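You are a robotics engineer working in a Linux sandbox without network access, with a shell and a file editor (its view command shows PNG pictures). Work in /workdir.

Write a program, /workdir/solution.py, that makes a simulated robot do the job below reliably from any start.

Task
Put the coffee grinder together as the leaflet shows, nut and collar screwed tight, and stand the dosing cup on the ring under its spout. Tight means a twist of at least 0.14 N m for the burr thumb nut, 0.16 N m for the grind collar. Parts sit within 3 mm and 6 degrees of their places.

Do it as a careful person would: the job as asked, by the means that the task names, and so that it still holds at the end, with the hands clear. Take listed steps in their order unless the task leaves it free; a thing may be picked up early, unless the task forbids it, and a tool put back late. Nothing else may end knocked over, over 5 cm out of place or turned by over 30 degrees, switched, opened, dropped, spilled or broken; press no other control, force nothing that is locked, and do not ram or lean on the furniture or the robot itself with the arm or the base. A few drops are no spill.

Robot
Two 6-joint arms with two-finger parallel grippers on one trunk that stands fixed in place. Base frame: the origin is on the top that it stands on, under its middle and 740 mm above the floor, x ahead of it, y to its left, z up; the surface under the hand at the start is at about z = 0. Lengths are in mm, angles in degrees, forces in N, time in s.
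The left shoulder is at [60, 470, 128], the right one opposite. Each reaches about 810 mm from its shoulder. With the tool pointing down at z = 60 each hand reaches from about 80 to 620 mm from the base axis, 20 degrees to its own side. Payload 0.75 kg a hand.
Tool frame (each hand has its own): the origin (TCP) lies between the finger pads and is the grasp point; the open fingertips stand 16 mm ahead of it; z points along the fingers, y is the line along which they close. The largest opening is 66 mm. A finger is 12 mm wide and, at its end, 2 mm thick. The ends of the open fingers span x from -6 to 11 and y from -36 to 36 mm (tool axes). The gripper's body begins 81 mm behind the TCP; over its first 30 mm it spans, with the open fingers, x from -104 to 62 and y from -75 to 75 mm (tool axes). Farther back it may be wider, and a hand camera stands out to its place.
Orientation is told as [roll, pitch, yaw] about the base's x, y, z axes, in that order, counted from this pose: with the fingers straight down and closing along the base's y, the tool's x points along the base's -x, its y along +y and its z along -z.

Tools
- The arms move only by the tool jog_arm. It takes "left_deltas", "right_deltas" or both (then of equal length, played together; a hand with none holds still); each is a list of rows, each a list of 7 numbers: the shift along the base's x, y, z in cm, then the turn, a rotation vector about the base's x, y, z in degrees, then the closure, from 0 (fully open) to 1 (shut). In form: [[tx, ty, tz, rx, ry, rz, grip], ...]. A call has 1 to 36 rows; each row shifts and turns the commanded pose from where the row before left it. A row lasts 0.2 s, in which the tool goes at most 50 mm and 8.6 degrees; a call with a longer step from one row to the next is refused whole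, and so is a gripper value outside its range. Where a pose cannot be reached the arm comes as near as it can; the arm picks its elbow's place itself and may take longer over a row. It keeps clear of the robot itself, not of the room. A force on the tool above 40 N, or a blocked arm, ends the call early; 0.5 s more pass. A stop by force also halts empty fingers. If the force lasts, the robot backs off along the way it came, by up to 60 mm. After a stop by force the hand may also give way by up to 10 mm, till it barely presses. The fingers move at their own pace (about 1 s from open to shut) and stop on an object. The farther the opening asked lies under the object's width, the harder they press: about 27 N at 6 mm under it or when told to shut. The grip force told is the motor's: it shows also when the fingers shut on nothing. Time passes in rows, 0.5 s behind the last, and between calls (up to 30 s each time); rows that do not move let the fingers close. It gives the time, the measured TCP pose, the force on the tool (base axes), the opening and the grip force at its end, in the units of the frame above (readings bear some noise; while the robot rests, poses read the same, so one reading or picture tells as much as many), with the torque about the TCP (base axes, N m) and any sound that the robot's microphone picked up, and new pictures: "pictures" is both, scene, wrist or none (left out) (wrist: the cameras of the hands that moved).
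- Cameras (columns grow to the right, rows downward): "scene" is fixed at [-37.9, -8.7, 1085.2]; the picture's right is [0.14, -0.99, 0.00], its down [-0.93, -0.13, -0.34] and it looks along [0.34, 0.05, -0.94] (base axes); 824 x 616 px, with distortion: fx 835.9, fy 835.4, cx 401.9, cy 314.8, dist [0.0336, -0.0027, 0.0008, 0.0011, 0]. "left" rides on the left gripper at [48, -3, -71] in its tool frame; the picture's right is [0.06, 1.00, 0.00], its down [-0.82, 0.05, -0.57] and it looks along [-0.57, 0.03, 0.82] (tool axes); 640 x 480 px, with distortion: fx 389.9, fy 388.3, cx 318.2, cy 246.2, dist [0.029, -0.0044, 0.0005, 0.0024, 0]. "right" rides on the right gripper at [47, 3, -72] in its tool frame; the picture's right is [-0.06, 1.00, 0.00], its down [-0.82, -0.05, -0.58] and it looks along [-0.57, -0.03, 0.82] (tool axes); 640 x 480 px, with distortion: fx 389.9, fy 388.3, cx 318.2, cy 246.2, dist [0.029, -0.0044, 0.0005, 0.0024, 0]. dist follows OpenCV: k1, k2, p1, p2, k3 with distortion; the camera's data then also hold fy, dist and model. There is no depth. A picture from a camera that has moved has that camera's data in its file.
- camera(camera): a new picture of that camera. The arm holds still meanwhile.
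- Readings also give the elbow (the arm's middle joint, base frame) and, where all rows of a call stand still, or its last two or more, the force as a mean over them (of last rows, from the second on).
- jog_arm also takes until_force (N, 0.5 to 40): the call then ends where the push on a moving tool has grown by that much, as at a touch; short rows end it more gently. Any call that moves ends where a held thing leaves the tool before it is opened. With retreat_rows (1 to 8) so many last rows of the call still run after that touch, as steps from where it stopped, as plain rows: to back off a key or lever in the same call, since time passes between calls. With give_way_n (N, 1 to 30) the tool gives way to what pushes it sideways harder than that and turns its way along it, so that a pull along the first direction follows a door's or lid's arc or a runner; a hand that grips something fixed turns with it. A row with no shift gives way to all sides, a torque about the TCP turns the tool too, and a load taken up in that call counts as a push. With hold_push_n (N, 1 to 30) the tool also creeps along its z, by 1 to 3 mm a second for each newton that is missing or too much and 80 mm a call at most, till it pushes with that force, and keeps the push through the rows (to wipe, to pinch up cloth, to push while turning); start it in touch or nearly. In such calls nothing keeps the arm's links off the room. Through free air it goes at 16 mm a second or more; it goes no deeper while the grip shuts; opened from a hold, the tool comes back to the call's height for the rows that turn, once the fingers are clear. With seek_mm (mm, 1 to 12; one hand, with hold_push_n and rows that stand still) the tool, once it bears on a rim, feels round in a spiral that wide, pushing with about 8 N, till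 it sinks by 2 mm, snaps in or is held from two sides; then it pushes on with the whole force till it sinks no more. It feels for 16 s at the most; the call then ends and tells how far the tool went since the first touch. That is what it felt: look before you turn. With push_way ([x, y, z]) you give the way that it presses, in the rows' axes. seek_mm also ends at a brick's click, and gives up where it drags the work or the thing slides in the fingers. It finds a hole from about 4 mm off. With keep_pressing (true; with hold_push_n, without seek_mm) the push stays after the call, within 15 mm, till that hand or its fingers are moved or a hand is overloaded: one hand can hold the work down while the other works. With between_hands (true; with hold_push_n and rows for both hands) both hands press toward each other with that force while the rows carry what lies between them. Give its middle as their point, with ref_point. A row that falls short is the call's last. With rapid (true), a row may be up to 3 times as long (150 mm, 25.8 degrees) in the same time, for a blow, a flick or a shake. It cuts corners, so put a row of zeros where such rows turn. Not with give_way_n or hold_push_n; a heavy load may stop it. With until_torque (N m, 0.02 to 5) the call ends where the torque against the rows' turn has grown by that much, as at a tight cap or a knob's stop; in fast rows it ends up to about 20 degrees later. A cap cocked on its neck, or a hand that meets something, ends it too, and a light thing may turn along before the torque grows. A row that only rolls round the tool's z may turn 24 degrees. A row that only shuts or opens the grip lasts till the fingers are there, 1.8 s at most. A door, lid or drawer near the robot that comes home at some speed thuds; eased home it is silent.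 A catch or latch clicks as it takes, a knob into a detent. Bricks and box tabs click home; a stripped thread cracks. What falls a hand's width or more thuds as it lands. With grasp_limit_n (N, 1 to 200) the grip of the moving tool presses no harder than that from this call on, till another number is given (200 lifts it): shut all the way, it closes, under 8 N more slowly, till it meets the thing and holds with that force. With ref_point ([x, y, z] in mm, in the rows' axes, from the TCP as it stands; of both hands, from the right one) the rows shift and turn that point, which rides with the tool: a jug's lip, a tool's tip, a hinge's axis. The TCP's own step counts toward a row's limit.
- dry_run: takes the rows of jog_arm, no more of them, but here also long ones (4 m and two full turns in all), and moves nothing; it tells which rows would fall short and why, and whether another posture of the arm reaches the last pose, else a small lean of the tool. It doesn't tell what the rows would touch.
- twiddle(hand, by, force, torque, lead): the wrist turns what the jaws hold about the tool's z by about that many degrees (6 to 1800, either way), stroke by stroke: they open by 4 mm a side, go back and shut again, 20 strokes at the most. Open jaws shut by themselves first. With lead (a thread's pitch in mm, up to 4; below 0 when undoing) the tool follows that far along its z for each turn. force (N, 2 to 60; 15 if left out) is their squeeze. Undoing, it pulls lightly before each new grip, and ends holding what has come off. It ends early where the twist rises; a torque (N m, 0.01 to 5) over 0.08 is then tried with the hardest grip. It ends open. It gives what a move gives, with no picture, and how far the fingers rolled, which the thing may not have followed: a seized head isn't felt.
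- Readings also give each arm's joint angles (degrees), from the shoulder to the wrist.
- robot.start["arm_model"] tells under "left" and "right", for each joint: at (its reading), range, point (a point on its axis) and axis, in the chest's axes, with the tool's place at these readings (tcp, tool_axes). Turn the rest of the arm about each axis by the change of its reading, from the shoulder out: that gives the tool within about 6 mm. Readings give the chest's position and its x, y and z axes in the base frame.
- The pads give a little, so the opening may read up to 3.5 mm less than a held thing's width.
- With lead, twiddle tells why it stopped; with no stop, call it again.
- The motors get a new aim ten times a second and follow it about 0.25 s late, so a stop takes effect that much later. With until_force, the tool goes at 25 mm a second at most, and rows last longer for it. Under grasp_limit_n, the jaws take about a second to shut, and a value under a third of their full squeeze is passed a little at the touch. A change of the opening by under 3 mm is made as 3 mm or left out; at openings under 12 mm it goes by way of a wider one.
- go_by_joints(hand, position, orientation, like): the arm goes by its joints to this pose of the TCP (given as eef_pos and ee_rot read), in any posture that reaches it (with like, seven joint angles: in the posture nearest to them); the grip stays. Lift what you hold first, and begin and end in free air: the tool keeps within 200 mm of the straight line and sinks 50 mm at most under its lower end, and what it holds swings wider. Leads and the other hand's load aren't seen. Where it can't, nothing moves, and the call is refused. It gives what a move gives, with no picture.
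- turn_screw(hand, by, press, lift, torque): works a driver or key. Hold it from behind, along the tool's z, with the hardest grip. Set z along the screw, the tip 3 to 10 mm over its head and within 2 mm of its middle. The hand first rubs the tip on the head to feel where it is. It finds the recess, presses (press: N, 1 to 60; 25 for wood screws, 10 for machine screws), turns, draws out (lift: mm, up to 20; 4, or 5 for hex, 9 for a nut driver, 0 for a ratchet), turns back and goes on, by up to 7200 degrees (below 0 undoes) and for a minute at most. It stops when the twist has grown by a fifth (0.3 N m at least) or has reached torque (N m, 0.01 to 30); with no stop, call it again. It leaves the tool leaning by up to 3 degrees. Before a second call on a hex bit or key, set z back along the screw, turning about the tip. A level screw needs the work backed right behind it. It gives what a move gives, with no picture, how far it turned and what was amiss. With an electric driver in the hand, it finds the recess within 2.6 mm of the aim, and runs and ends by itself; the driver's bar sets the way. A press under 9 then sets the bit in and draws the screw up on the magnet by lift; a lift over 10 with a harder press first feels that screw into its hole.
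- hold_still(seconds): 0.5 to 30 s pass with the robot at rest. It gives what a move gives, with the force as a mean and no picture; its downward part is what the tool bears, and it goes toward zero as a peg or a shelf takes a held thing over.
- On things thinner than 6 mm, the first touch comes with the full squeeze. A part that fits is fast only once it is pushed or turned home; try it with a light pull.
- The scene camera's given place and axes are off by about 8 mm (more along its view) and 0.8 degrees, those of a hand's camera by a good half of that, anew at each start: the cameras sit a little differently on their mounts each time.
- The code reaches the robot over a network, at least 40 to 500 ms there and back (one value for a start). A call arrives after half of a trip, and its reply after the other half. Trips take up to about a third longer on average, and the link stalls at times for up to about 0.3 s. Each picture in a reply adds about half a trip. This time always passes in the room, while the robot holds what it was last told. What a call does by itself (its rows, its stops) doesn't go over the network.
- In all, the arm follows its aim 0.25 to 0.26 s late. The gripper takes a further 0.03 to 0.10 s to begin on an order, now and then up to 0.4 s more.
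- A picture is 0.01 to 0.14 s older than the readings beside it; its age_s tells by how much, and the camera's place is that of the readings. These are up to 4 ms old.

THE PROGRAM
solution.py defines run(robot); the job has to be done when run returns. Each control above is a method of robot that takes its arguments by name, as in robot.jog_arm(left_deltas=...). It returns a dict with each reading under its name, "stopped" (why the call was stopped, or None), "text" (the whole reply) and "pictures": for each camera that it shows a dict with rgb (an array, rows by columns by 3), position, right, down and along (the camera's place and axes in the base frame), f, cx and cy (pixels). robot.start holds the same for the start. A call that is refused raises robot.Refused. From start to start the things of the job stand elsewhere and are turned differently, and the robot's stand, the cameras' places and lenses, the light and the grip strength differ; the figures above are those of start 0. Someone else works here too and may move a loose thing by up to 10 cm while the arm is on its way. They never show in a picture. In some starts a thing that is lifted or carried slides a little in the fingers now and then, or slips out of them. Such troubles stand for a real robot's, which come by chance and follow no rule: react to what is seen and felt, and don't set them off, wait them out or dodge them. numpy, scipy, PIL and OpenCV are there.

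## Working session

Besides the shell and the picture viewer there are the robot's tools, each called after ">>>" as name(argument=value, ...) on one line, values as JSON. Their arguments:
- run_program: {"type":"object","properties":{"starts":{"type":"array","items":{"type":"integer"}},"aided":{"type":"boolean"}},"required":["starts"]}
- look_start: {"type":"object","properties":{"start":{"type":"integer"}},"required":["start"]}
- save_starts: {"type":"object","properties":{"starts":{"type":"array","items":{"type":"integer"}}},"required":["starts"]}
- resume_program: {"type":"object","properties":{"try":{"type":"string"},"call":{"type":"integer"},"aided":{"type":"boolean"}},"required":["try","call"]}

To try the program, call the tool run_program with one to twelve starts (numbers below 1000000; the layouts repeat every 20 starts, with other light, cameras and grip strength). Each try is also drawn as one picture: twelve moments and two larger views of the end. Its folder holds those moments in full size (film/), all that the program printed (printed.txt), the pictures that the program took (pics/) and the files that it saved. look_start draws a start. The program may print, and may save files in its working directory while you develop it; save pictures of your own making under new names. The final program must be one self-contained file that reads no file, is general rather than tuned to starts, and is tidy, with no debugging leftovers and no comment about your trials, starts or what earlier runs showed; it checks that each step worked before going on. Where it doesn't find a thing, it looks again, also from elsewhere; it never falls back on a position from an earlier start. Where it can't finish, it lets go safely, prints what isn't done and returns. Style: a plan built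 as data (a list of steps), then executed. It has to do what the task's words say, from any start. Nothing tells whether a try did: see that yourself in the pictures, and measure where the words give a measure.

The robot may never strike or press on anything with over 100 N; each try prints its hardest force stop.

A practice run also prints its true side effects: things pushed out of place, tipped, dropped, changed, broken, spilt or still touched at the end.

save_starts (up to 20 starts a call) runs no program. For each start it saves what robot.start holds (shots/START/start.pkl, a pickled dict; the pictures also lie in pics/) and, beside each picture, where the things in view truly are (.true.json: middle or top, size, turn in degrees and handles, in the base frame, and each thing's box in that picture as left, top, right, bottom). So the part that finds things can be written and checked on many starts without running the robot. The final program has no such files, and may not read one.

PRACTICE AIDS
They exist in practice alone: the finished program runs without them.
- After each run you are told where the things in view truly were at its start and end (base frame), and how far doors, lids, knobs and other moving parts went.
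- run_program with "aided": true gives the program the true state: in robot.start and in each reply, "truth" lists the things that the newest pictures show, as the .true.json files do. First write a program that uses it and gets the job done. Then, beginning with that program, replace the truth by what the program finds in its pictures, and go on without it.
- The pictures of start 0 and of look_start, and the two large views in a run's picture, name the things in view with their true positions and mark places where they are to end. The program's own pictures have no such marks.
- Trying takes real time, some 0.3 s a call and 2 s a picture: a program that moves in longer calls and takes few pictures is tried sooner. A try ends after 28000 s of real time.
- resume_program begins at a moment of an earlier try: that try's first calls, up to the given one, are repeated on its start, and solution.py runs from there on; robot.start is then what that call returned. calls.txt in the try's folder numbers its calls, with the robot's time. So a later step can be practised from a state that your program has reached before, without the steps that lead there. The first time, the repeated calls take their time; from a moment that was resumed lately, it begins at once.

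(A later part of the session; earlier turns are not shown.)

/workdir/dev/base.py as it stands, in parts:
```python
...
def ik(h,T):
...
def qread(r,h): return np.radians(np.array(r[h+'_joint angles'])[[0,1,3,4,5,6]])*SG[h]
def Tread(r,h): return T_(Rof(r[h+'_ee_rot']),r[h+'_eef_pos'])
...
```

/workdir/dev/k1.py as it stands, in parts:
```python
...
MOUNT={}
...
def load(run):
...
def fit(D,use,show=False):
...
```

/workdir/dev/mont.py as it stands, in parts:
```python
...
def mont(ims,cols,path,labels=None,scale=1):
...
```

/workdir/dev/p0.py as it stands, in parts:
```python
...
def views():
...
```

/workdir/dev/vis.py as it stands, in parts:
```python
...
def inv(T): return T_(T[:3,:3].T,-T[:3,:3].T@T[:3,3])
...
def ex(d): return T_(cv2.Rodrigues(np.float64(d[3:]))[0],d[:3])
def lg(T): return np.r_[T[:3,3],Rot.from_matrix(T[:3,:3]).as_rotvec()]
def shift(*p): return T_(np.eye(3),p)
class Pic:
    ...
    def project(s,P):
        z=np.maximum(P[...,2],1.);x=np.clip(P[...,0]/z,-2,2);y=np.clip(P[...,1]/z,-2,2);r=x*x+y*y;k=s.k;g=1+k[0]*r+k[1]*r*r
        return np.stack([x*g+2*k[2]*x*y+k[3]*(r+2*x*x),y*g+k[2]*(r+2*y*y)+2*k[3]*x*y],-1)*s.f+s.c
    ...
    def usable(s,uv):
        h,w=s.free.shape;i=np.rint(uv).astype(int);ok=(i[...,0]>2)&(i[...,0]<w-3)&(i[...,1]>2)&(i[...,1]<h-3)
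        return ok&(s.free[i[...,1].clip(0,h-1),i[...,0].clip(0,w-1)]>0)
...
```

```bash
cd /workdir/dev; for f in g1.py g2.py f0.py f1.py p0.py k1.py k2.py k3.py mont.py; do echo "#### $f"; cat $f; done; cat ../solution.py
```

```text
#### g1.py
from g0 import *
def geofit(model,g,keys,items,sched,posew,verbose=True):
    "items: list of [pic,T(cam<-obj),group]; group pose shared + per view pose with prior posew"
    g=dict(g);ng=max(i[2] for i in items)+1;nk=len(keys);dev=[np.zeros(6) for _ in items]
    for reach,sigma,pw in sched:
        N=nk+6*ng+6*len(items);H=np.zeros((N,N));b=np.zeros(N);st_={}
        for i,(pic,T,gr) in enumerate(items):
            eye=inv(T)[:3,3];P,D,K,ins=model(g,eye);ok=visible(P,eye,ins)
            uv,n=normals(pic,T,np.nan_to_num(P),D);ok&=pic.usable(uv)&(apply(T,np.nan_to_num(P))[:,2]>20)
            if ok.sum()<5:continue
            uv,n=uv[ok],n[ok];off,st=pic.edges(uv,n,reach);r,w=match(off,st,np.zeros(len(uv)),sigma)
            Jg=[]
            for k in keys:
                P2=model({**g,k:g[k]+.02},eye)[0][ok];Jg.append(np.nan_to_num(((pic.project(apply(T,P2))-uv)*n).sum(1)/.02))
            Jp=posejac(pic,T,P[ok],n);J=np.c_[np.array(Jg).reshape(nk,len(uv)).T,Jp,Jp];idx=np.r_[:nk,nk+6*gr+np.arange(6),nk+6*ng+6*i+np.arange(6)]
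            H[np.ix_(idx,idx)]+=J.T@(J*w[:,None]);b[idx]+=J.T@(w*r)
            for k in set(K[ok]):m=K[ok]==k;st_.setdefault(k,[]).append(np.c_[r[m],w[m]])
        pr=np.r_[np.full(nk,.3),np.tile(posew,ng),np.tile(np.array([1,1,1,2e5,2e5,2e5])*pw,len(items))]
        b[nk+6*ng:]-=pr[nk+6*ng:]*np.concatenate(dev)
        x=np.linalg.solve(H+np.diag(pr),b)*(1.5 if sigma>1.5 else 1)
        for k,d in zip(keys,x):g[k]+=d
        for i,it in enumerate(items):
            d=x[nk+6*ng+6*i:][:6];dev[i]+=d;it[1]=it[1]@ex(x[nk+6*it[2]:][:6]+d)
    if verbose:
        print({k:round(float(g[k]),2) for k in keys})
        print({str(k):(lambda a:(round(float(np.sqrt(np.average(a[:,0]**2,weights=a[:,1]+1e-9))),2),round(float(a[:,1].mean()),2)))(np.vstack(v)) for k,v in st_.items()})
    return g
def overlay(model,g,items,cols,size=400,path='pics/a.png',focus=None):
    ims=[]
    for pic,T,_ in items:
        eye=inv(T)[:3,3];P,D,K,ins=model(g,eye);ok=visible(P,eye,ins);uv=pic.project(apply(T,P[ok]))
        f=uv if focus is None else uv[np.isin(K[ok],focus)]
        c=(f.max(0)+f.min(0))/2;w=(f.max(0)-f.min(0)).max()*1.2;k=size/w
        M=np.array([[-k,0,size/2+k*c[0]],[0,-k,size/2+k*c[1]]]);im=cv2.warpAffine((255*(pic.rgb[...,::-1]/255.)**.7).astype(np.uint8),M,(size,size),flags=cv2.INTER_CUBIC)
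        ims.append(draw(pic,uv@M[:,:2].T+M[:,2],1,im,(255,0,255)))
    mont(ims,cols,path)
if __name__=='__main__':
    items=[]
    for gr,run in enumerate(['runs/004_start0','runs/004_start8']):
        pics,G,s=loadrun(run);items+=[[p,inv(p.T)@G,gr] for p in pics[::2]]
    g=dict(G0,sz=146,top=130,prad=2)
    pw=[1e-3]*6
    g=geofit(gmodel,g,['sz','top'],items,[(20,8,1e3)]*6+[(10,4,1e3)]*5,pw)
    g=geofit(gmodel,g,list(g),items,[(8,3,10)]*5+[(5,1.5,1)]*5+[(3,.8,1)]*5,pw)
    pickle.dump((g,items),open('dev/g1.pkl','wb'))
    items.sort(key=lambda i:np.linalg.norm(inv(i[1])[:3,3]-[0,40,150]))
    overlay(gmodel,g,items[:6],3,520,focus=['seat','shaft'])
#### g2.py
from g1 import *
def gmodel(g,eye):
    c=np.array([0,g['sy'],0.]);F={};Z=lambda z:c+[0,0,z];sz=g['sz']
    F['plate']=boxedges([0,0,g['ph']/2],[62,107,g['ph']/2],2,eye,(12,20,1))
    bc,bh=[0,g['cy'],(g['top']+g['bot'])/2],[g['bx'],g['by'],(g['top']-g['bot'])/2]
    F['body']=boxedges(bc,bh,g['rad'],eye,(14,14,14))
    F['seat']=[circle(Z(sz-g['c1']),g['sr'],60)];F['seat2']=[circle(Z(sz),g['sr']-g['c1'],60)]
    F['bore']=[circle(Z(sz-g['c2']),g['br'],36)];F['bore2']=[circle(Z(sz),g['br']+g['c2'],36)]
    F['floor']=[circle(Z(g['fz']),g['br'],36)]
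    pk=[np.array([g['pc']*np.cos(a),g['pc']*np.sin(a),0]) for a in np.radians([90,210,330])]
    F['pock']=[circle(Z(sz-g['c3'])+p,g['pr'],16) for p in pk];F['pock2']=[circle(Z(sz)+p,g['pr']+g['c3'],16) for p in pk]
    F['pfloor']=[circle(Z(g['pz'])+p,g['pr'],16) for p in pk]
    F['ring']=[circle([0,g['ry'],g['ph']],g['rr']+s*g['rw'],40) for s in(1,-1)]
    F['shaft']=flanks(c,g['hr'],sz-10,g['hr'],160,eye,6);F['thread']=flanks(c,g['tr'],162,g['tr'],168,eye,4)
    F['tip']=[circle(Z(170),g['tt'],12)]
    P=np.vstack([p for v in F.values() for p,d in v]);D=np.vstack([d for v in F.values() for p,d in v]);K=np.concatenate([[k]*len(p) for k,v in F.items() for p,d in v])
    def inside(Q):
        r=np.hypot(Q[...,0],Q[...,1]-g['sy']);z=Q[...,2];rp=np.min([np.hypot(Q[...,0]-p[0],Q[...,1]-g['sy']-p[1]) for p in pk],0)
        hole=((r<g['br']+.2+np.maximum(z-sz+g['c2'],0))&(z>g['fz']-.2))|((rp<g['pr']+.2+np.maximum(z-sz+g['c3'],0))&(z>g['pz']-.2))
        return (boxdist(Q,[0,0,g['ph']/2],[62,107,g['ph']/2],2)<-.3)|(((boxdist(Q,bc,bh,g['rad'])<-.3)|((r<g['sr']-.2-np.maximum(z-sz+g['c1'],0))&(z<sz-.2)&(z>0)))&~hole)|((r<g['hr']-.5)&(z<169.5)&(z>0))|(boxdist(Q,[0,-45,102],[12,30,14],10)<0)
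    return P,D,K,inside
if __name__=='__main__':
    g,items=pickle.load(open('dev/g1.pkl','rb'))
    for it in items: it[1]=it[1]@shift(0,0,15)
    g=dict(ph=8,bx=56,by=63,cy=38,top=126.5,bot=8,rad=11,sy=29.2,sr=32,sz=145.8,br=16,pr=5.2,pc=24,ry=-63.3,rr=29.5,rw=1,hr=4,c1=1,c2=1,c3=.8,fz=128,pz=136,tr=4,tt=3.2)
    pw=[1e-3]*6
    g=geofit(gmodel,g,['ph','bx','by','cy','top','sy','sz','ry','fz','pz','rad'],items,[(8,3,1)]*5+[(5,1.5,1)]*6,pw)
    g=geofit(gmodel,g,list(g),items,[(4,1,1)]*6+[(3,.6,1)]*10,pw)
    pickle.dump((g,items),open('dev/g2.pkl','wb'))
    items.sort(key=lambda i:np.linalg.norm(inv(i[1])[:3,3]-[0,40,150]))
    overlay(gmodel,g,items[:3],3,520,focus=['seat','tip'])
    overlay(gmodel,g,items[12::5][:3],3,520,path='pics/b.png')
    cv2.imwrite('pics/a.png',np.vstack([cv2.imread('pics/a.png'),cv2.imread('pics/b.png')]))
#### f0.py
from g1 import *
MOUNT={'left':T_(np.array([[.06,.998,0],[-.817,.049,-.575],[-.574,.035,.818]]).T,[47.5,-3,-72.2]),'right':T_(np.array([[-.06,.998,0],[-.817,-.049,-.575],[-.574,-.035,.818]]).T,[47.6,2.8,-71.8])}
for M in MOUNT.values(): U,_,V=np.linalg.svd(M[:3,:3]);M[:3,:3]=U@V
F0=dict(xa=-6,xb=6,z=16,k1=0.,k0=0.,k2=.3,k3=.4,th=1.5,dw=0)
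def fmodel(g,w):
    F={'in':[],'tip':[],'out':[]}
    for s in(1,-1):
        y=w/2+g['dw'];A=np.array([g['xa'],s*y,g['z']]);B=np.array([g['xb'],s*y,g['z']]);C=B+[0,s*g['th'],0]
        d=np.array([-g['k1'],s*g['k0'],-1]);F['in'].append(segment(A+d*2,A+d*55,24))
        F['tip'].append(segment(A+[1,0,0],B-[1,0,0],8))
        d=np.array([g['k2'],s*g['k3'],-1]);F['out'].append(segment(C+d*1,C+d*26,16))
    P=np.vstack([p for v in F.values() for p,d in v]);D=np.vstack([d for v in F.values() for p,d in v]);K=np.concatenate([[k]*len(p) for k,v in F.items() for p,d in v])
    return P,D,K
if __name__=='__main__':
    s,L=pickle.load(open('runs/004_start0/log.pkl','rb'));h='right'
    V=[l['r'] for l in L if l['h']==h and l['r'].get('pictures')][:6];ims=[]
    T=inv(MOUNT[h]@ex(np.r_[1.6,5.2,-1.4,np.radians([.4,.5,-.45])]))
    for r in V:
        p=Pic(r['pictures'][h]);P,D,K=fmodel(F0,r[h+'_width']);print(r[h+'_width']);ims.append(draw(p,p.project(apply(T,P)))[::-1,::-1])
    mont(ims,3,'pics/a.png',scale=.8)
#### f1.py
from f0 import *
km={('0','left'):[1.96,4.6,6.3,.15,.5,-1.3],('0','right'):[1.63,5.2,-1.3,.42,.5,-.47],('8','left'):[-2.9,-6,-2.5,-.05,-1.5,1.7],('8','right'):[-2,.9,-9.2,0,.6,-.76],('4','left'):[2.3,-1.5,13,.53,.3,.1],('4','right'):[-.3,1.7,.6,.45,-.55,.12]}
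items=[]
class M(dict):pass
for gr,((n,h),m) in enumerate(km.items()):
    s,L=pickle.load(open(f'runs/004_start{n}/log.pkl','rb'))
    for r in [l['r'] for l in L if l['h']==h and l['r'].get('pictures')][:5]:
        p=Pic(r['pictures'][h]);p.w=r[h+'_width'];p.h=h;items.append([p,inv(MOUNT[h]@ex(np.r_[m[:3],np.radians(m[3:])])),gr])
g=dict(F0,k0=.07,k1=.15,xa=-5,xb=7,k3=.5);keys=list(g)
T0=[it[1].copy() for it in items]
for reach,sigma in [(24,10)]*5+[(10,4)]*5+[(5,1.5)]*5+[(3,.7)]*6:
    nk=len(keys);N=nk+36;H=np.zeros((N,N));b=np.zeros(N);R=[]
    for (pic,T,gr),Tp in zip(items,T0):
        P,D,K=fmodel(g,pic.w);uv,n=normals(pic,T,P,D);off,st=pic.edges(uv,n,reach);r,w=match(off,st,0*uv[:,0],sigma);R.append(r[w>.5])
        J=np.c_[np.array([((pic.project(apply(T,fmodel({**g,k:g[k]+1e-3},pic.w)[0]))-uv)*n).sum(1)/1e-3 for k in keys]).T,posejac(pic,T,P,n)];idx=np.r_[:nk,nk+6*gr+np.arange(6)]
        H[np.ix_(idx,idx)]+=J.T@(J*w[:,None]);b[idx]+=J.T@(w*r)
        pw=np.r_[1,1,1,1e5,1e5,1e5]*.3;H[idx[nk:],idx[nk:]]+=pw;b[idx[nk:]]-=pw*lg(inv(Tp)@T)
    x=np.linalg.solve(H+1e-2*np.eye(N),b)
    for k,d in zip(keys,x):g[k]+=d
    for it in items:it[1]=it[1]@ex(x[nk+6*it[2]:][:6])
print({k:round(float(v),3) for k,v in g.items()},np.concatenate(R).std())
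for it,Tp in list(zip(items,T0))[::5]:d=lg(inv(Tp)@it[1]);print(d[:3],np.degrees(d[3:]))
ims=[]
for pic,T,_ in [items[i] for i in (0,2,4,20,22,24)]:
    P,D,K=fmodel(g,pic.w);ims.append(draw(pic,pic.project(apply(T,P)))[::-1,::-1])
mont(ims,3,'pics/a.png',scale=.8)
#### p0.py
from f0 import *
from k2 import GG
from g2 import gmodel
CAL={'left':([-0.4,-0.58,-0.4,3.94,3.24,-0.02],[6.21,0.48,0.77,0.89,0.68,-0.4],[-2.72,-5.46,-4.6,-0.06,-1.48,1.67]),'right':([0.44,0.15,-0.11,-1.77,-1.41,-2.71],[-2.15,2.02,4.68,-0.61,0.05,0.44],[-1.98,1.1,-9.63,-0.02,0.66,-0.79])}
tw=lambda b:ex(np.r_[b[:3],np.radians(b[3:])])
def fmask(pic,T,w):
    m=np.ones(pic.rgb.shape[:2],np.uint8)
    for s in(1,-1):
        y=w/2;P=np.array([[-1.1-.363*75,s*(y+7.6),15.6-75],[-1.1,s*y,15.6],[8.8,s*y,15.6],[8.8,s*(y+1.9),15.6],[8.8+.2*60,s*(y+28),15.6-60],[10,s*(y+60),-55]])
        cv2.fillPoly(m,[np.int32(pic.project(apply(T,P)))],0)
    return cv2.erode(m,np.ones((9,9)))
def views():
    out=[]
    for run in('runs/006_start8','runs/004_start8'):
        s,L=pickle.load(open(run+'/log.pkl','rb'))
        for l in L:
            h=l['h'];r=l['r']
            if h not in(r.get('pictures') or{}) or r[h+'_width']<64:continue
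            o,b,m=CAL[h];p=Pic(r['pictures'][h]);M=MOUNT[h]@tw(m)
            p.T=shift(*SH[h])@tw(b)@shift(*-SH[h])@fk(h,ik(h,Tread(r,h))+np.radians(o))@M;p.free=fmask(p,inv(M),66);p.truth=r['truth'];p.name=l.get('name');out.append(p)
    return out
def turned(prof,rims,sides):
    def model(g,eye):
        pr=np.array(eval(prof,dict(g)),float);F={}
        for i in rims:F['r%d'%i]=[circle([0,0,pr[i,1]],pr[i,0],int(16+pr[i,0].round(-1)))] if 0 else [circle([0,0,pr[i,1]],pr[i,0],40)]
        for i in sides:F['s%d'%i]=flanks(np.zeros(3),*pr[i],*pr[i+1],eye,8)
        P=np.vstack([p for v in F.values() for p,d in v]);D=np.vstack([d for v in F.values() for p,d in v]);K=np.concatenate([[k]*len(p) for k,v in F.items() for p,d in v])
        def inside(Q):
            m=np.zeros((400,250),np.uint8);cv2.fillPoly(m,[np.int32(pr*5+[0,5])],1);m=cv2.erode(m,np.ones((3,3)))
            return m[(Q[...,2]*5+5.5).astype(int).clip(0,399),(np.hypot(Q[...,0],Q[...,1])*5+.5).astype(int).clip(0,249)]>0
        return P,D,K,inside
    return model
PARTS={
'burr thumb nut':('[(0,0),(R,0),(R,z1),(r2,15),(0,15)]',[1,2,3],[1],dict(R=10,z1=13.5,r2=8.6)),
'cone burr':('[(h,0),(R,0),(R,z0),(r,z1),(r,34),(h,34)]',[1,4,5],[1,2,3],dict(R=13,z0=3,r=8.5,z1=19,h=4.3)),
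'ring burr':('[(h0,0),(r,0),(r,z1),(R,z1),(R,30),(h,30)]',[1,3,4,5,0],[1,3],dict(R=29,r=16,z1=20,h=15.5,h0=13)),
'grind collar':('[(32,0),(R,0),(R,z1),(r,z1),(r,52),(h,52),(h,z2),(32,z2-1)]',[1,2,3,4,5,6],[1,3],dict(R=36.5,z1=36,r=28.5,h=22,z2=36)),
'bean hopper':('[(h0,0),(r,0),(r,z1),(R,z1),(R,68),(h,68),(h,z1+3)]',[1,3,4,5],[1,3],dict(R=29,r=21,z1=12,h=26.5,h0=15)),
'hopper lid':('[(0,0),(r,0),(r,z1),(R,z1),(R,z2),(k,z2),(k,z3),(k2,28),(0,28)]',[1,3,4,5,6,7],[1,3,5],dict(R=29,r=25,z1=6,z2=11,k=9,z3=27,k2=8)),
'dosing cup':('[(0,0),(r,0),(R,z1),(R,58),(h,58),(h,z2),(0,z2)]',[1,2,3,4,5],[2],dict(R=27,r=25,z1=2,h=26,z2=2)),
}
if __name__=='__main__':
    V=views();rows=[];res={}
    for name in sys.argv[1:] or PARTS:
        prof,rims,sides,g=PARTS[name];model=turned(prof,rims,sides);items=[]
        for p in V:
            t=[t for t in p.truth if t['name']==name]
            if not t:continue
            t=t[0];T=inv(p.T)@shift(*t['centre'][:2],0);d=np.linalg.norm(T[:3,3]);uv=p.project(apply(T,[[0,0,t['size'][2]],[0,0,t['size'][2]/2]]))
            if d<330 and p.usable(uv).all():items.append([p,T,0])
        items.sort(key=lambda i:np.linalg.norm(i[1][:3,3]));items=items[:14]
        g=geofit(model,g,[],items,[(12,5,3)]*4+[(8,3,1)]*3,[.1,.1,1e4,1e8,1e8,1e8],0)
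        print(name,len(items));g=geofit(model,g,list(g),items,[(8,3,2)]*5+[(6,1.5,2)]*5+[(3,.7,2)]*8,[.1,.1,1e4,1e8,1e8,1e8])
        items.sort(key=lambda i:inv(i[1])[2,3]/np.linalg.norm(i[1][:3,3])+np.linalg.norm(i[1][:3,3])/500)
        overlay(model,g,items[:2],2,400,'pics/b.png');rows.append(cv2.imread('pics/b.png'))
    mont(rows,2,'pics/a.png')
#### k1.py
import sys;sys.path.insert(0,'/workdir/dev')
from sfm import *
from scipy.optimize import least_squares
def ex(d): return T_(Rot.from_rotvec(d[3:]).as_matrix(),d[:3])
def lg(T): return np.r_[T[:3,3],Rot.from_matrix(T[:3,:3]).as_rotvec()]
MOUNT={}
for h,sg in(('left',1),('right',-1)):
    MOUNT[h]=None
def grav(h,q):
    T,P,A=fk(h,q,True)
    pts=[(P[1]+P[2])/2,(P[2]+P[3])/2+0,P[3]+T[:3,2]*80+T[:3,0]*-10];m=[.9,.9,.9];dep=[2,4,6]
    return np.array([sum(np.cross(p-P[j],[0,0,-9.81*mm])@A[j]/1000 for p,mm,d in zip(pts,m,dep) if j<d) for j in range(6)])
def load(run):
    s,V,T,cnt=pickle.load(open(run+'/sfm.pkl','rb'));_,L=pickle.load(open(run+'/log.pkl','rb'))
    D=[];ts=[l['r']['t'] for l in L]
    for h in SH:
        M=[lg(np.linalg.inv(Tread(l['r'],h))@Tcam(l['r']['pictures'][h])) for l in V if l['h']==h];MOUNT[h]=ex(np.mean(M,0))
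    for l,t,c in zip(V,T,cnt):
        if c<500:continue
        h=l['h'];q=ik(h,Tread(l['r'],h));k=ts.index(l['r']['t']);qp=ik(h,Tread(L[k-1]['r'],h))
        D.append((h,q,t,np.tanh((q-qp)/.02),grav(h,q)))
    return D
def fit(D,use,show=False):
    names=[('G',7)]+[(h+u,n) for h in SH for u,n in [('off',6),('mount',6),('sag',6),('back',6),('base',6),('gsign',6),('gain',6),('ecc',12)] if u in use]
    def un(x):
        P={};i=0
        for k,n in names:P[k]=x[i:i+n];i+=n
        return P
    def f(x):
        P=un(x);r=[];z=np.zeros(12);G=ex(P['G'][:6]*[1,1,1,.01,.01,.01])
        for h,q,t,sg,g in D:
            get=lambda k,n=6:P.get(h+k,z[:n])
            qq=q+np.radians(get('off')+get('sag')*g+get('back')*sg+get('gsign')*np.tanh(g/.05)+get('gain')*q+get('ecc',12)[:6]*np.sin(q)+get('ecc',12)[6:]*np.cos(q))
            u=[1,1,1,np.pi/180,np.pi/180,np.pi/180];B=T_(np.eye(3),SH[h])
            U=G@B@ex(get('base')*u)@np.linalg.inv(B)@fk(h,qq)@MOUNT[h]@ex(get('mount')*u)
            r.append(np.r_[U[:3,3]*(1+P['G'][6]/100)-t[:3,3],Rot.from_matrix(U[:3,:3]@t[:3,:3].T).as_rotvec(degrees=True)*5])
        return np.r_[np.ravel(r),x*.05]
    class o:pass
    x=np.zeros(sum(n for _,n in names))
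    for it in range(6):
        r=f(x)
        if it in(0,1,3):J=np.array([(f(x+e*1e-4)-r)/1e-4 for e in np.eye(len(x))]).T
        w=1/np.sqrt(1+r**2) if it else np.ones(len(r));x=x-np.linalg.solve(J.T@(J*w[:,None]),J.T@(w*r))
    o.x=x;o.fun=f(x)
    r=o.fun[:6*len(D)].reshape(-1,6);print(use,'rms mm',r[:,:3].std(0),'deg',r[:,3:].std(0)/5)
    if show:
        for k,v in un(o.x).items():print('    ',k,v)
if __name__=='__main__':
  for run in sys.argv[1:]:
    D=load(run);print(run,len(D))
    fit(D,['off','mount'],1);fit(D,['off','mount','sag'],1);fit(D,['off','mount','sag','back']);fit(D,['off','mount','sag','base'],1)
#### k2.py
from g2 import *
import k1
GG=dict(ph=9.6,bx=58,by=65,cy=38.8,top=127.6,bot=8,rad=12.5,sy=29,sr=32,sz=148,br=16.4,pr=5.25,pc=24,ry=-65,rr=29.6,rw=1.3,hr=3.9,c1=1.1,c2=1.2,c3=1.1,fz=128,pz=134,tr=3.9,tt=3.2)
if __name__=='__main__':
  for run in ['runs/004_start0','runs/004_start8','runs/004_start4']:
    pics,G,s=loadrun(run,300);items=[[p,inv(p.T)@G,0 if p.h=='left' else 1] for p in pics]
    geofit(gmodel,GG,[],items,[(24,10,1e3)]*8+[(12,5,10)]*6+[(8,3,.1)]*5+[(5,1.5,.01)]*4+[(3,.7,.01)]*6,[1e-3]*6)
    k1.load(run)
    D=[]
    for p,T,_ in items:
        q=ik(p.h,Tread(p.r,p.h));D.append((p.h,q,G@inv(T),0*q,k1.grav(p.h,q)))
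    pickle.dump((D,[p.r for p in pics],k1.MOUNT),open(run+'/abs.pkl','wb'))
#### k3.py
import k1
from vis import *
src=open('dev/k1.py').read().replace("G=ex(P['G'][:6]*[1,1,1,.01,.01,.01])","G=ex(P['G'][:6]*[.1,.1,0,0,0,.002])").replace("P['G'][6]/100","0").split("if __name__")[0]
exec(src)
for run in ['runs/004_start0','runs/004_start8','runs/004_start4']:
    D,rs,M=pickle.load(open(run+'/abs.pkl','rb'));MOUNT.update(M)
    fit(D,['off','mount']);fit(D,['off','mount','sag'],1);fit(D,['off','mount','base'],1);fit(D,['off','mount','base','sag'])
#### mont.py
import cv2,numpy as np,sys,pickle
def mont(ims,cols,path,labels=None,scale=1):
    h=max(i.shape[0] for i in ims); w=max(i.shape[1] for i in ims)
    out=[]
    for k,im in enumerate(ims):
        o=np.zeros((h,w,3),np.uint8); o[:im.shape[0],:im.shape[1]]=im
        if scale!=1:o=cv2.resize(o,None,fx=scale,fy=scale,interpolation=cv2.INTER_AREA if scale<1 else cv2.INTER_CUBIC)
        cv2.putText(o,str(labels[k] if labels else k),(4,16),0,.5,(0,255,255),1)
        out.append(o)
    while len(out)%cols: out.append(np.zeros_like(out[0]))
    cv2.imwrite(path,np.vstack([np.hstack(out[i:i+cols]) for i in range(0,len(out),cols)]))
import sys;sys.path.insert(0,'/workdir/dev')
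from f0 import *
CAL={'left':([-0.4,-0.58,-0.4,3.94,3.24,-0.02],[6.21,0.48,0.77,0.89,0.68,-0.4]),'right':([0.44,0.15,-0.11,-1.77,-1.41,-2.71],[-2.15,2.02,4.68,-0.61,0.05,0.44])}
def toq(h,T):
    o,b=CAL[h];B=shift(*SH[h])@ex(np.r_[b[:3],np.radians(b[3:])])@shift(*-SH[h]);q=ik(h,inv(B)@T)
    return None if q is None else q-np.radians(o)
def run(robot):
    b=Bot(robot)
    try:go(robot,b)
    finally:b.save()
def go(robot,b):
    TH=robot.start['truth']
    def clear(T):
        pts=[(x,s*(35+k*.44),16-k) for s in(1,-1) for k in range(0,90,10) for x in(-5-.3*k,10+.2*k)]+[(x,y,z) for x in(-104,-60,0,30,62) for y in(-75,-30,0,30,75) for z in(-81,-120)]+[(55,0,-60)]
        P=apply(T,np.array(pts,float));d=P[:,2].min()
        for t in TH:
            Q=(P-t['centre'])@Rz(np.radians(t['yaw']));d=min(d,boxdist(Q,0,np.array(t['size'])/2,0).min())
        return d
    def park(h): b.joints(h,ik(h,pose([260,SH[h][1]*.95,280],0)))
    park('left');park('right')
    for h,names in(('right',['hopper lid','burr thumb nut','grind collar','bean hopper','dosing cup','cone burr']),('left',['burr spring','ring burr'])):
        for name in names:
            t=[t for t in TH if t['name']==name][-1];top=np.array([*t['centre'][:2],t['foot_top_z'][1]])
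            for tilt,dy in((0,0),(-20,20),(20,-30),(35,30),(48,0)):
                best=None
                for up in(25,40,60,80):
                    for yaw in dy+np.array([0,30,-30,60,-60,90,-90]):
                        T=pose(top,radial(h,top)+yaw,tilt);T[:3,3]+=-T[:3,2]*(up+t['size'][0]*.3)-T[:3,0]*8;q=toq(h,T)
                        if q is None or not .35<q[2]<2.75 or abs(q[3])>1.7 or not .3<q[4]<2.1 or abs(q[5])>2.8 or q[1]>1.15 or min(clear(shift(0,0,z)@T) for z in(0,30,60,100,150))<20:continue
                        best=T;break
                    if best is not None:break
                if best is None:continue
                def high(T):
                    for z in(190,170,150,130,110,0):
                        U=T.copy();U[2,3]=max(z,T[2,3]);q=toq(h,U)
                        if z==0 or q is not None and q[2]>.3 and q[4]<2.15:return q
                b.joints(h,high(best));b.line(h,fk(h,toq(h,best)),hold=3,pictures='wrist');b.log[-1]['name']=name
                b.line(h,fk(h,high(best)))
        park(h)
    h='right';T=pose([300,-300,200],radial(h,[300,-300]));b.joints(h,ik(h,T),pictures='scene')
    for d in [.5]*4+[0]*5+[.05]*25+[-.5]*4+[-.1]*15:
        b.joints(h,ik(h,b.cmd[h])+np.radians(d),hold=1);b.log[-1]['step']=d
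    b.save()
```

View /workdir/start0/pics/000_scene.png

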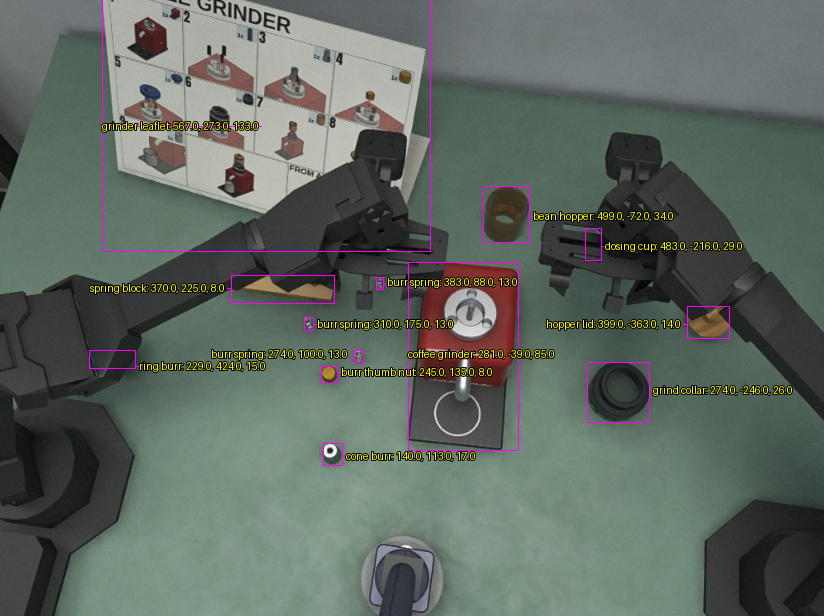

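```bash
cd /workdir; cat > /tmp/a.py <<'E'
import sys;sys.path.insert(0,'/workdir/dev')
from f0 import *
s,L=pickle.load(open('runs/006_start8/log.pkl','rb'))
r=[l['r'] for l in L if l.get('name')][0]
print({k:v for k,v in r.items() if k not in('pictures','truth','text')})
print(r['text'][:1500])
print({k:v for k,v in r['pictures']['right'].items() if k!='rgb'})
print(r['truth'][:3])
np.set_printoptions(precision=2)
for l in L[-53:]:
    r=l['r'];q=ik('right',Tread(r,'right'));c=ik('right',l['cmd'])
    if L.index(l)%2: print(l.get('step'),np.degrees(c-q),np.degrees(q-qread(r,'right')),r['right_force'])
E
sed -i 's/if L.index(l)%2/if int(r["t"]*7)%3==0/' /tmp/a.py; python3 /tmp/a.py
```

```text
{'stopped': None, 't': 11.1, 'left_eef_pos': [262.3, 447.2, 283.3], 'left_ee_rot': [-0.4, 0.2, 0.1], 'left_force': [4.1, -0.8, 2.6], 'left_mean force': [4.12, -1.26, 2.1], 'left_ft_torque': [0.03, -0.16, 0.01], 'left_width': 66.0, 'left_gripper_force': 0.1, 'left_joint angles': [6.0, -28.2, 0.0, 106.2, 0.5, 102.2, 6.1], 'left_elbow': [-29.2, 479.2, 420.9], 'right_eef_pos': [193.8, -186.6, 78.3], 'right_ee_rot': [2.5, 0.4, 60.5], 'right_force': [1.0, 0.5, 4.5], 'right_mean force': [1.05, 1.39, 3.93], 'right_ft_torque': [-0.25, 0.04, 0.05], 'right_width': 66.0, 'right_gripper_force': 0.1, 'right_joint angles': [63.1, -0.8, 0.0, 121.0, 2.9, 60.2, 1.1], 'right_elbow': [84.9, -420.9, 429.0], "right joints allow a turn about the tool's z of": [170.0, -170.0], 'chest position': [0.0, 0.1, 127.9], 'chest axes': [[1.0, 0.0, 0.0], [0.0, 1.0, 0.0], [0.0, 0.0, 1.0]]}
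t: 11.1
left_eef_pos: [262.3, 447.2, 283.3]
left_ee_rot: [-0.4, 0.2, 0.1]
left_force: [4.1, -0.8, 2.6]
left_mean force: [4.12, -1.26, 2.1]
left_ft_torque: [0.03, -0.16, 0.01]
left_width: 66.0
left_gripper_force: 0.1
left_joint angles: [6.0, -28.2, 0.0, 106.2, 0.5, 102.2, 6.1]
left_elbow: [-29.2, 479.2, 420.9]
right_eef_pos: [193.8, -186.6, 78.3]
right_ee_rot: [2.5, 0.4, 60.5]
right_force: [1.0, 0.5, 4.5]
right_mean force: [1.05, 1.39, 3.93]
right_ft_torque: [-0.25, 0.04, 0.05]
right_width: 66.0
right_gripper_force: 0.1
right_joint angles: [63.1, -0.8, 0.0, 121.0, 2.9, 60.2, 1.1]
right_elbow: [84.9, -420.9, 429.0]
right joints allow a turn about the tool's z of: [170.0, -170.0]
chest position: [0.0, 0.1, 127.9]
chest axes: [[1.0, 0.0, 0.0], [0.0, 1.0, 0.0], [0.0, 0.0, 1.0]]
{'position': array([ 170.6, -228. ,  150.4]), 'right': array([-0.84,  0.54,  0.04]), 'down': array([0.47, 0.68, 0.57]), 'along': array([ 0.28,  0.5 , -0.82]), 'f': 389.9, 'cx': 318.2, 'cy': 246.2, 'fy': 388.3, 'dist': array([ 0.03, -0.  ,  0.  ,  0.  ,  0.  ]), 'model': 'radial', 'age_s': 0.043}
[{'name': 'coffee grinder', 'centre': [281.0, 126.0, 85.0], 'size': [124.0, 214.0, 170.0], 'yaw': -99.0, 'tilt': 0, 'foot_top_z': [0.0, 170.0]}, {'name': 'burr spring', 'centre': [131.0, 157.0, 13.0], 'size': [10.0, 10.0, 26.0], 'yaw': -73.0, 'tilt': 0, 'foot_top_z': [0.0, 26.0]}, {'name': 'burr spring', 'centre': [420.0, 255.0, 13.0], 'size': [10.0, 10.0, 26.0], 'yaw': 22.0, 'tilt': 0, 'foot_top_z': [0.0, 26.0]}]
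0.5 [ 0.91  1.11  0.62 -0.92 -0.61  0.66] [ 0.    0.03 -0.07  0.02 -0.08  0.14] [1.8, 1.2, 3.0]
0 [ 0.84  1.18  0.68 -0.82 -0.8   0.91] [-0.03 -0.04 -0.02  0.02  0.01 -0.01] [1.2, -0.4, 3.6]
0 [ 0.79  1.11  0.61 -0.82 -0.85  0.86] [ 0.02  0.03 -0.05  0.02 -0.04  0.04] [1.1, -0.7, 1.6]
0.05 [ 0.83  1.12  0.63 -0.78 -0.84  0.9 ] [-0.07  0.07 -0.12  0.03 -0.   -0.05] [-0.2, -0.9, 1.9]
0.05 [ 0.83  1.    0.56 -0.96 -0.99  0.91] [-0.02  0.04 -0.1   0.06 -0.   -0.01] [-0.8, 0.1, 0.7]
0.05 [ 0.86  1.15  0.53 -0.87 -0.81  0.94] [-0.05 -0.02  0.02  0.07 -0.09  0.06] [0.9, -0.8, 2.7]
0.05 [ 0.85  0.98  0.64 -0.7  -0.97  0.52] [ 0.01  0.   -0.04  0.05  0.03  0.03] [0.5, -0.9, 2.0]
0.05 [ 0.92  1.16  0.47 -0.77 -0.71  0.81] [-0.01 -0.02 -0.02 -0.03  0.02  0.09] [-0.2, -0.4, 2.3]
0.05 [ 0.73  1.    0.44 -0.62 -0.92  0.7 ] [-0.01 -0.07  0.01  0.02 -0.07  0.  ] [1.7, 0.4, 2.8]
0.05 [ 0.87  1.06  0.66 -0.78 -0.93  0.84] [-0.01  0.03 -0.06 -0.07  0.09  0.11] [-0.8, -0.7, 2.0]
0.05 [ 1.04  1.16  0.53 -0.88 -0.83  0.93] [-0.03 -0.02  0.02 -0.02  0.04  0.07] [1.5, -0.8, 2.3]
-0.5 [ 0.75 -0.2  -0.15 -1.04 -1.31  0.52] [ 0.01 -0.02 -0.05 -0.01  0.06  0.03] [-0.9, 0.2, -3.8]
-0.5 [ 0.77 -0.52 -0.02 -1.02 -1.28  0.72] [-0.01 -0.09  0.02 -0.03 -0.06  0.03] [-0.7, -0.2, -5.3]
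-0.1 [ 0.93 -0.81  0.24 -1.07 -1.38  0.87] [ 0.03 -0.   -0.04 -0.08  0.04 -0.02] [-0.5, 0.4, -4.9]
-0.1 [ 1.09 -0.46  0.14 -1.15 -1.04  0.93] [-0.03  0.04 -0.04  0.   -0.    0.02] [1.6, 2.4, -2.5]
-0.1 [ 0.91 -0.65  0.26 -1.25 -1.17  0.74] [-0.05 -0.06 -0.06 -0.   -0.07  0.01] [-0.5, 0.5, -5.1]
-0.1 [ 0.74 -0.57  0.29 -1.25 -1.28  0.46] [ 0.02 -0.04  0.01 -0.   -0.06  0.09] [0.8, 1.6, -3.8]
-0.1 [ 0.78 -0.61  0.29 -1.23 -1.35  0.88] [-0.02 -0.    0.01 -0.02  0.01  0.07] [0.5, 1.9, -2.7]
```

```bash
cd /workdir; cat > /tmp/a.py <<'E'
import sys;sys.path.insert(0,'/workdir/dev')
from f0 import *
s,L=pickle.load(open('runs/006_start8/log.pkl','rb'))
np.set_printoptions(precision=2)
LL=[l for l in L if 'step' in l];q0=None
for i,l in enumerate(LL):
    r=l['r'];q=qread(r,'right');c=ik('right',l['cmd'])
    if q0 is None:q0=q;c0=c
    if i<5 or i>31 and i<42 or i%6==0: print(l.get('step'),np.degrees(c-c0)[0].round(2),np.degrees(q-q0),r['t'])
np.set_printoptions(precision=5)
r=[l['r'] for l in L if l.get('name')][0];print({k:v for k,v in r['pictures']['right'].items() if k!='rgb'})
E
python3 /tmp/a.py
```

```text
0.5 0.0 [0. 0. 0. 0. 0. 0.] 227.0
0.5 0.5 [0.6 0.3 0.6 0.5 0.5 0.9] 228.0
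0.5 1.0 [1.2 0.8 1.  0.8 1.1 1.4] 229.0
0.5 1.5 [1.7 1.3 1.4 1.4 1.6 1.8] 230.0
0 1.5 [1.7 1.3 1.5 1.4 1.6 1.8] 231.1
0 1.5 [1.7 1.3 1.6 1.4 1.6 1.8] 233.1
0.05 1.7 [1.9 1.6 1.9 1.7 2.  2. ] 239.2
0.05 2.0 [2.1 1.9 2.1 2.  2.2 2.5] 245.4
0.05 2.3 [2.6 2.3 2.5 2.  2.6 2.8] 251.6
0.05 2.6 [2.6 2.5 2.7 2.7 2.8 2.9] 257.8
0.05 2.7 [2.7 2.5 2.8 2.7 2.8 2.9] 259.8
0.05 2.75 [2.8 2.9 2.8 2.7 3.2 3. ] 260.8
-0.5 2.25 [2.5 2.9 2.8 2.3 2.8 2.9] 261.8
-0.5 1.75 [2.  2.9 2.6 1.9 2.3 2.4] 262.8
-0.5 1.25 [1.4 2.9 1.8 1.6 2.  1.9] 263.9
-0.5 0.75 [1.  2.3 1.4 0.9 1.4 1.2] 264.9
-0.1 0.65 [0.7 2.2 1.1 0.9 1.3 0.9] 265.9
-0.1 0.55 [0.7 2.2 1.  0.7 1.2 0.9] 266.9
-0.1 0.45 [0.5 2.2 0.9 0.7 1.1 0.8] 267.9
-0.1 0.35 [0.4 1.8 0.8 0.5 0.8 0.7] 269.0
-0.1 0.25 [0.2 1.6 0.8 0.5 0.6 0.5] 270.0
-0.1 -0.35 [-0.1  1.2  0.   0.   0.3  0.3] 276.1
{'position': array([ 170.6, -228. ,  150.4]), 'right': array([-0.8381,  0.5438,  0.0438]), 'down': array([0.4693, 0.6776, 0.5663]), 'along': array([ 0.2782,  0.4952, -0.8231]), 'f': 389.9, 'cx': 318.2, 'cy': 246.2, 'fy': 388.3, 'dist': array([ 0.029 , -0.0044,  0.0005,  0.0024,  0.    ]), 'model': 'radial', 'age_s': 0.043}
```

```bash
cd /workdir; cat > /tmp/a.py <<'E'
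import sys;sys.path.insert(0,'/workdir/dev')
import k1
from vis import *
src=open('dev/k1.py').read().replace("G=ex(P['G'][:6]*[1,1,1,.01,.01,.01])","G=ex(P['G'][:6]*[.1,.1,0,0,0,.002])").replace("P['G'][6]/100","0").split("if __name__")[0]
exec(src)
for run in ['runs/004_start0','runs/004_start8','runs/004_start4']:
    D,rs,M=pickle.load(open(run+'/abs.pkl','rb'));MOUNT.update(M)
    E=[];dd=[]
    for d,r in zip(D,rs):
        h=d[0];Tc=Pic(r['pictures'][h]).told;T=Tc@inv(M[h]);e=lg(inv(Tread(r,h))@T);dd.append(np.r_[e[:3],np.degrees(e[3:])])
        E.append((h,ik(h,T),*d[2:]))
    print(np.std(dd,0))
    fit(D,['off','mount','base','sag']);fit(E,['off','mount','base','sag']);fit([(d[0],(d[1]+e[1])/2,*d[2:]) for d,e in zip(D,E)],['off','mount','base','sag']);fit(E,['off','mount','base','sag','back'],1)
E
python3 /tmp/a.py
```

```text
[0.3  0.44 0.18 0.04 0.04 0.03]
['off', 'mount', 'base', 'sag'] rms mm [1.42 1.05 0.75] deg [0.12 0.12 0.17]
['off', 'mount', 'base', 'sag'] rms mm [1.38 1.07 0.74] deg [0.13 0.12 0.17]
['off', 'mount', 'base', 'sag'] rms mm [1.4  1.05 0.74] deg [0.12 0.12 0.17]
['off', 'mount', 'base', 'sag', 'back'] rms mm [1.38 1.07 0.74] deg [0.13 0.12 0.17]
     G [-0.28  0.08  0.    0.    0.   -3.08  0.  ]
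     leftoff [ 0.21 -0.05 -1.67 -0.47  0.85  0.05]
     leftmount [ 1.48  5.28  7.02  0.35  0.48 -1.08]
     leftsag [0.   0.08 0.33 0.38 0.14 1.38]
     leftback [0. 0. 0. 0. 0. 0.]
     leftbase [ 0.25  1.67  2.3  -0.21  0.07  0.21]
     rightoff [-0.35  0.2  -1.69  1.63 -0.07  0.47]
     rightmount [ 1.45  5.49 -1.45  0.46  0.53 -0.5 ]
     rightsag [0.   0.02 0.28 0.02 0.21 0.49]
     rightback [0. 0. 0. 0. 0. 0.]
     rightbase [-3.1  -0.89  2.64 -0.05  0.31 -0.35]
[0.23 0.23 0.18 0.04 0.04 0.03]
['off', 'mount', 'base', 'sag'] rms mm [1.01 1.08 0.69] deg [0.13 0.12 0.17]
['off', 'mount', 'base', 'sag'] rms mm [1.02 1.08 0.67] deg [0.13 0.11 0.16]
['off', 'mount', 'base', 'sag'] rms mm [1.02 1.08 0.68] deg [0.13 0.11 0.16]
['off', 'mount', 'base', 'sag', 'back'] rms mm [1.02 1.08 0.67] deg [0.13 0.11 0.16]
     G [ 0.53  0.4   0.    0.    0.   -7.14  0.  ]
     leftoff [-0.43 -0.55 -1.09  3.98  3.12 -0.02]
     leftmount [-2.76 -5.24 -4.82 -0.02 -1.48  1.71]
     leftsag [ 0.    0.    0.17 -0.22  0.49  1.72]
     leftback [0. 0. 0. 0. 0. 0.]
     leftbase [ 6.8   0.12  0.29  0.8   0.68 -0.43]
     rightoff [ 0.43 -0.41 -0.01 -1.8  -1.45 -2.66]
     rightmount [-1.95  0.72 -9.3   0.02  0.66 -0.76]
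     rightsag [ 0.    0.08  0.07  0.26  0.41 -0.11]
     rightback [0. 0. 0. 0. 0. 0.]
     rightbase [-1.24  4.    4.01 -0.2  -0.14  0.43]
[0.26 0.27 0.15 0.04 0.03 0.03]
['off', 'mount', 'base', 'sag'] rms mm [0.93 0.49 0.74] deg [0.11 0.13 0.14]
['off', 'mount', 'base', 'sag'] rms mm [0.93 0.51 0.73] deg [0.1  0.13 0.14]
['off', 'mount', 'base', 'sag'] rms mm [0.93 0.5  0.73] deg [0.11 0.13 0.14]
['off', 'mount', 'base', 'sag', 'back'] rms mm [0.93 0.51 0.73] deg [0.1  0.13 0.14]
     G [-0.98 -1.24  0.    0.    0.    2.83  0.  ]
     leftoff [-0.63  0.38 -2.11  3.07 -1.85  1.89]
     leftmount [ 2.58 -0.44 12.25  0.59  0.41  0.05]
     leftsag [ 0.   -0.    0.24 -0.01 -0.08  1.83]
     leftback [0. 0. 0. 0. 0. 0.]
     leftbase [-7.84 -2.15  1.36  0.45  0.49 -0.63]
     rightoff [-1.08  1.09 -2.35  6.45  0.29  0.36]
     rightmount [ 0.05  2.01  0.47  0.43 -0.49  0.03]
     rightsag [ 0.   -0.    0.36 -0.03  0.02  1.36]
     rightback [0. 0. 0. 0. 0. 0.]
     rightbase [ -2.55 -11.82   1.48   0.25  -0.51  -1.08]
```

```bash
cd /workdir; cat > /tmp/a.py <<'E'
import sys;sys.path.insert(0,'/workdir/dev')
from p0 import *
V=views();ims=[]
for p in V:
    for t in p.truth:
        if t['name']!='burr spring':continue
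        T=inv(p.T)@shift(*t['centre']);d=np.linalg.norm(T[:3,3]);uv=p.project(T[None,:3,3])
        if p.usable(uv).all(): 
            k=d/25;c=uv[0];M=np.array([[-k,0,150+k*c[0]],[0,-k,250+k*c[1]]]);ims.append((d,cv2.warpAffine(p.rgb[...,::-1].copy(),M,(300,500),flags=cv2.INTER_CUBIC)))
ims.sort(key=lambda a:a[0]);print([int(i[0]) for i in ims])
mont([ims[i][1] for i in (0,1,2,3,8)],5,'pics/a.png')
E
python3 /tmp/a.py
```

```text
[137, 153, 159, 160, 163, 168, 207, 234, 243, 279, 289, 291, 297, 308, 309, 322, 322, 324, 331, 331, 339, 348, 354, 355, 355, 356, 357, 361, 362, 364, 364, 366, 371, 373, 374, 375, 377, 378, 378, 382, 385, 387, 389, 390, 390, 391, 392, 393, 394, 399, 399, 400, 400, 401, 401, 401, 402, 403, 404, 405, 405, 410, 412, 413, 413, 415, 417, 417, 419, 420, 420, 423, 423, 424, 428, 430, 430, 431, 431, 432, 434, 435, 436, 436, 439, 439, 440, 442, 444, 445, 445, 447, 450, 451, 452, 453, 461, 463, 464, 464, 467, 469, 470, 471, 474, 481, 485, 487, 488, 497, 499, 499, 503, 504, 510, 510, 514, 515, 517, 517, 528, 530, 534, 535, 536, 537, 545, 554, 554, 555, 555, 556, 557, 559, 565, 566, 566, 570, 573, 576, 576, 576, 577, 578, 582, 588, 598, 601, 603, 606, 611, 613, 614, 617, 617, 619, 621, 646, 653, 672, 672, 686, 688, 690, 725]
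```

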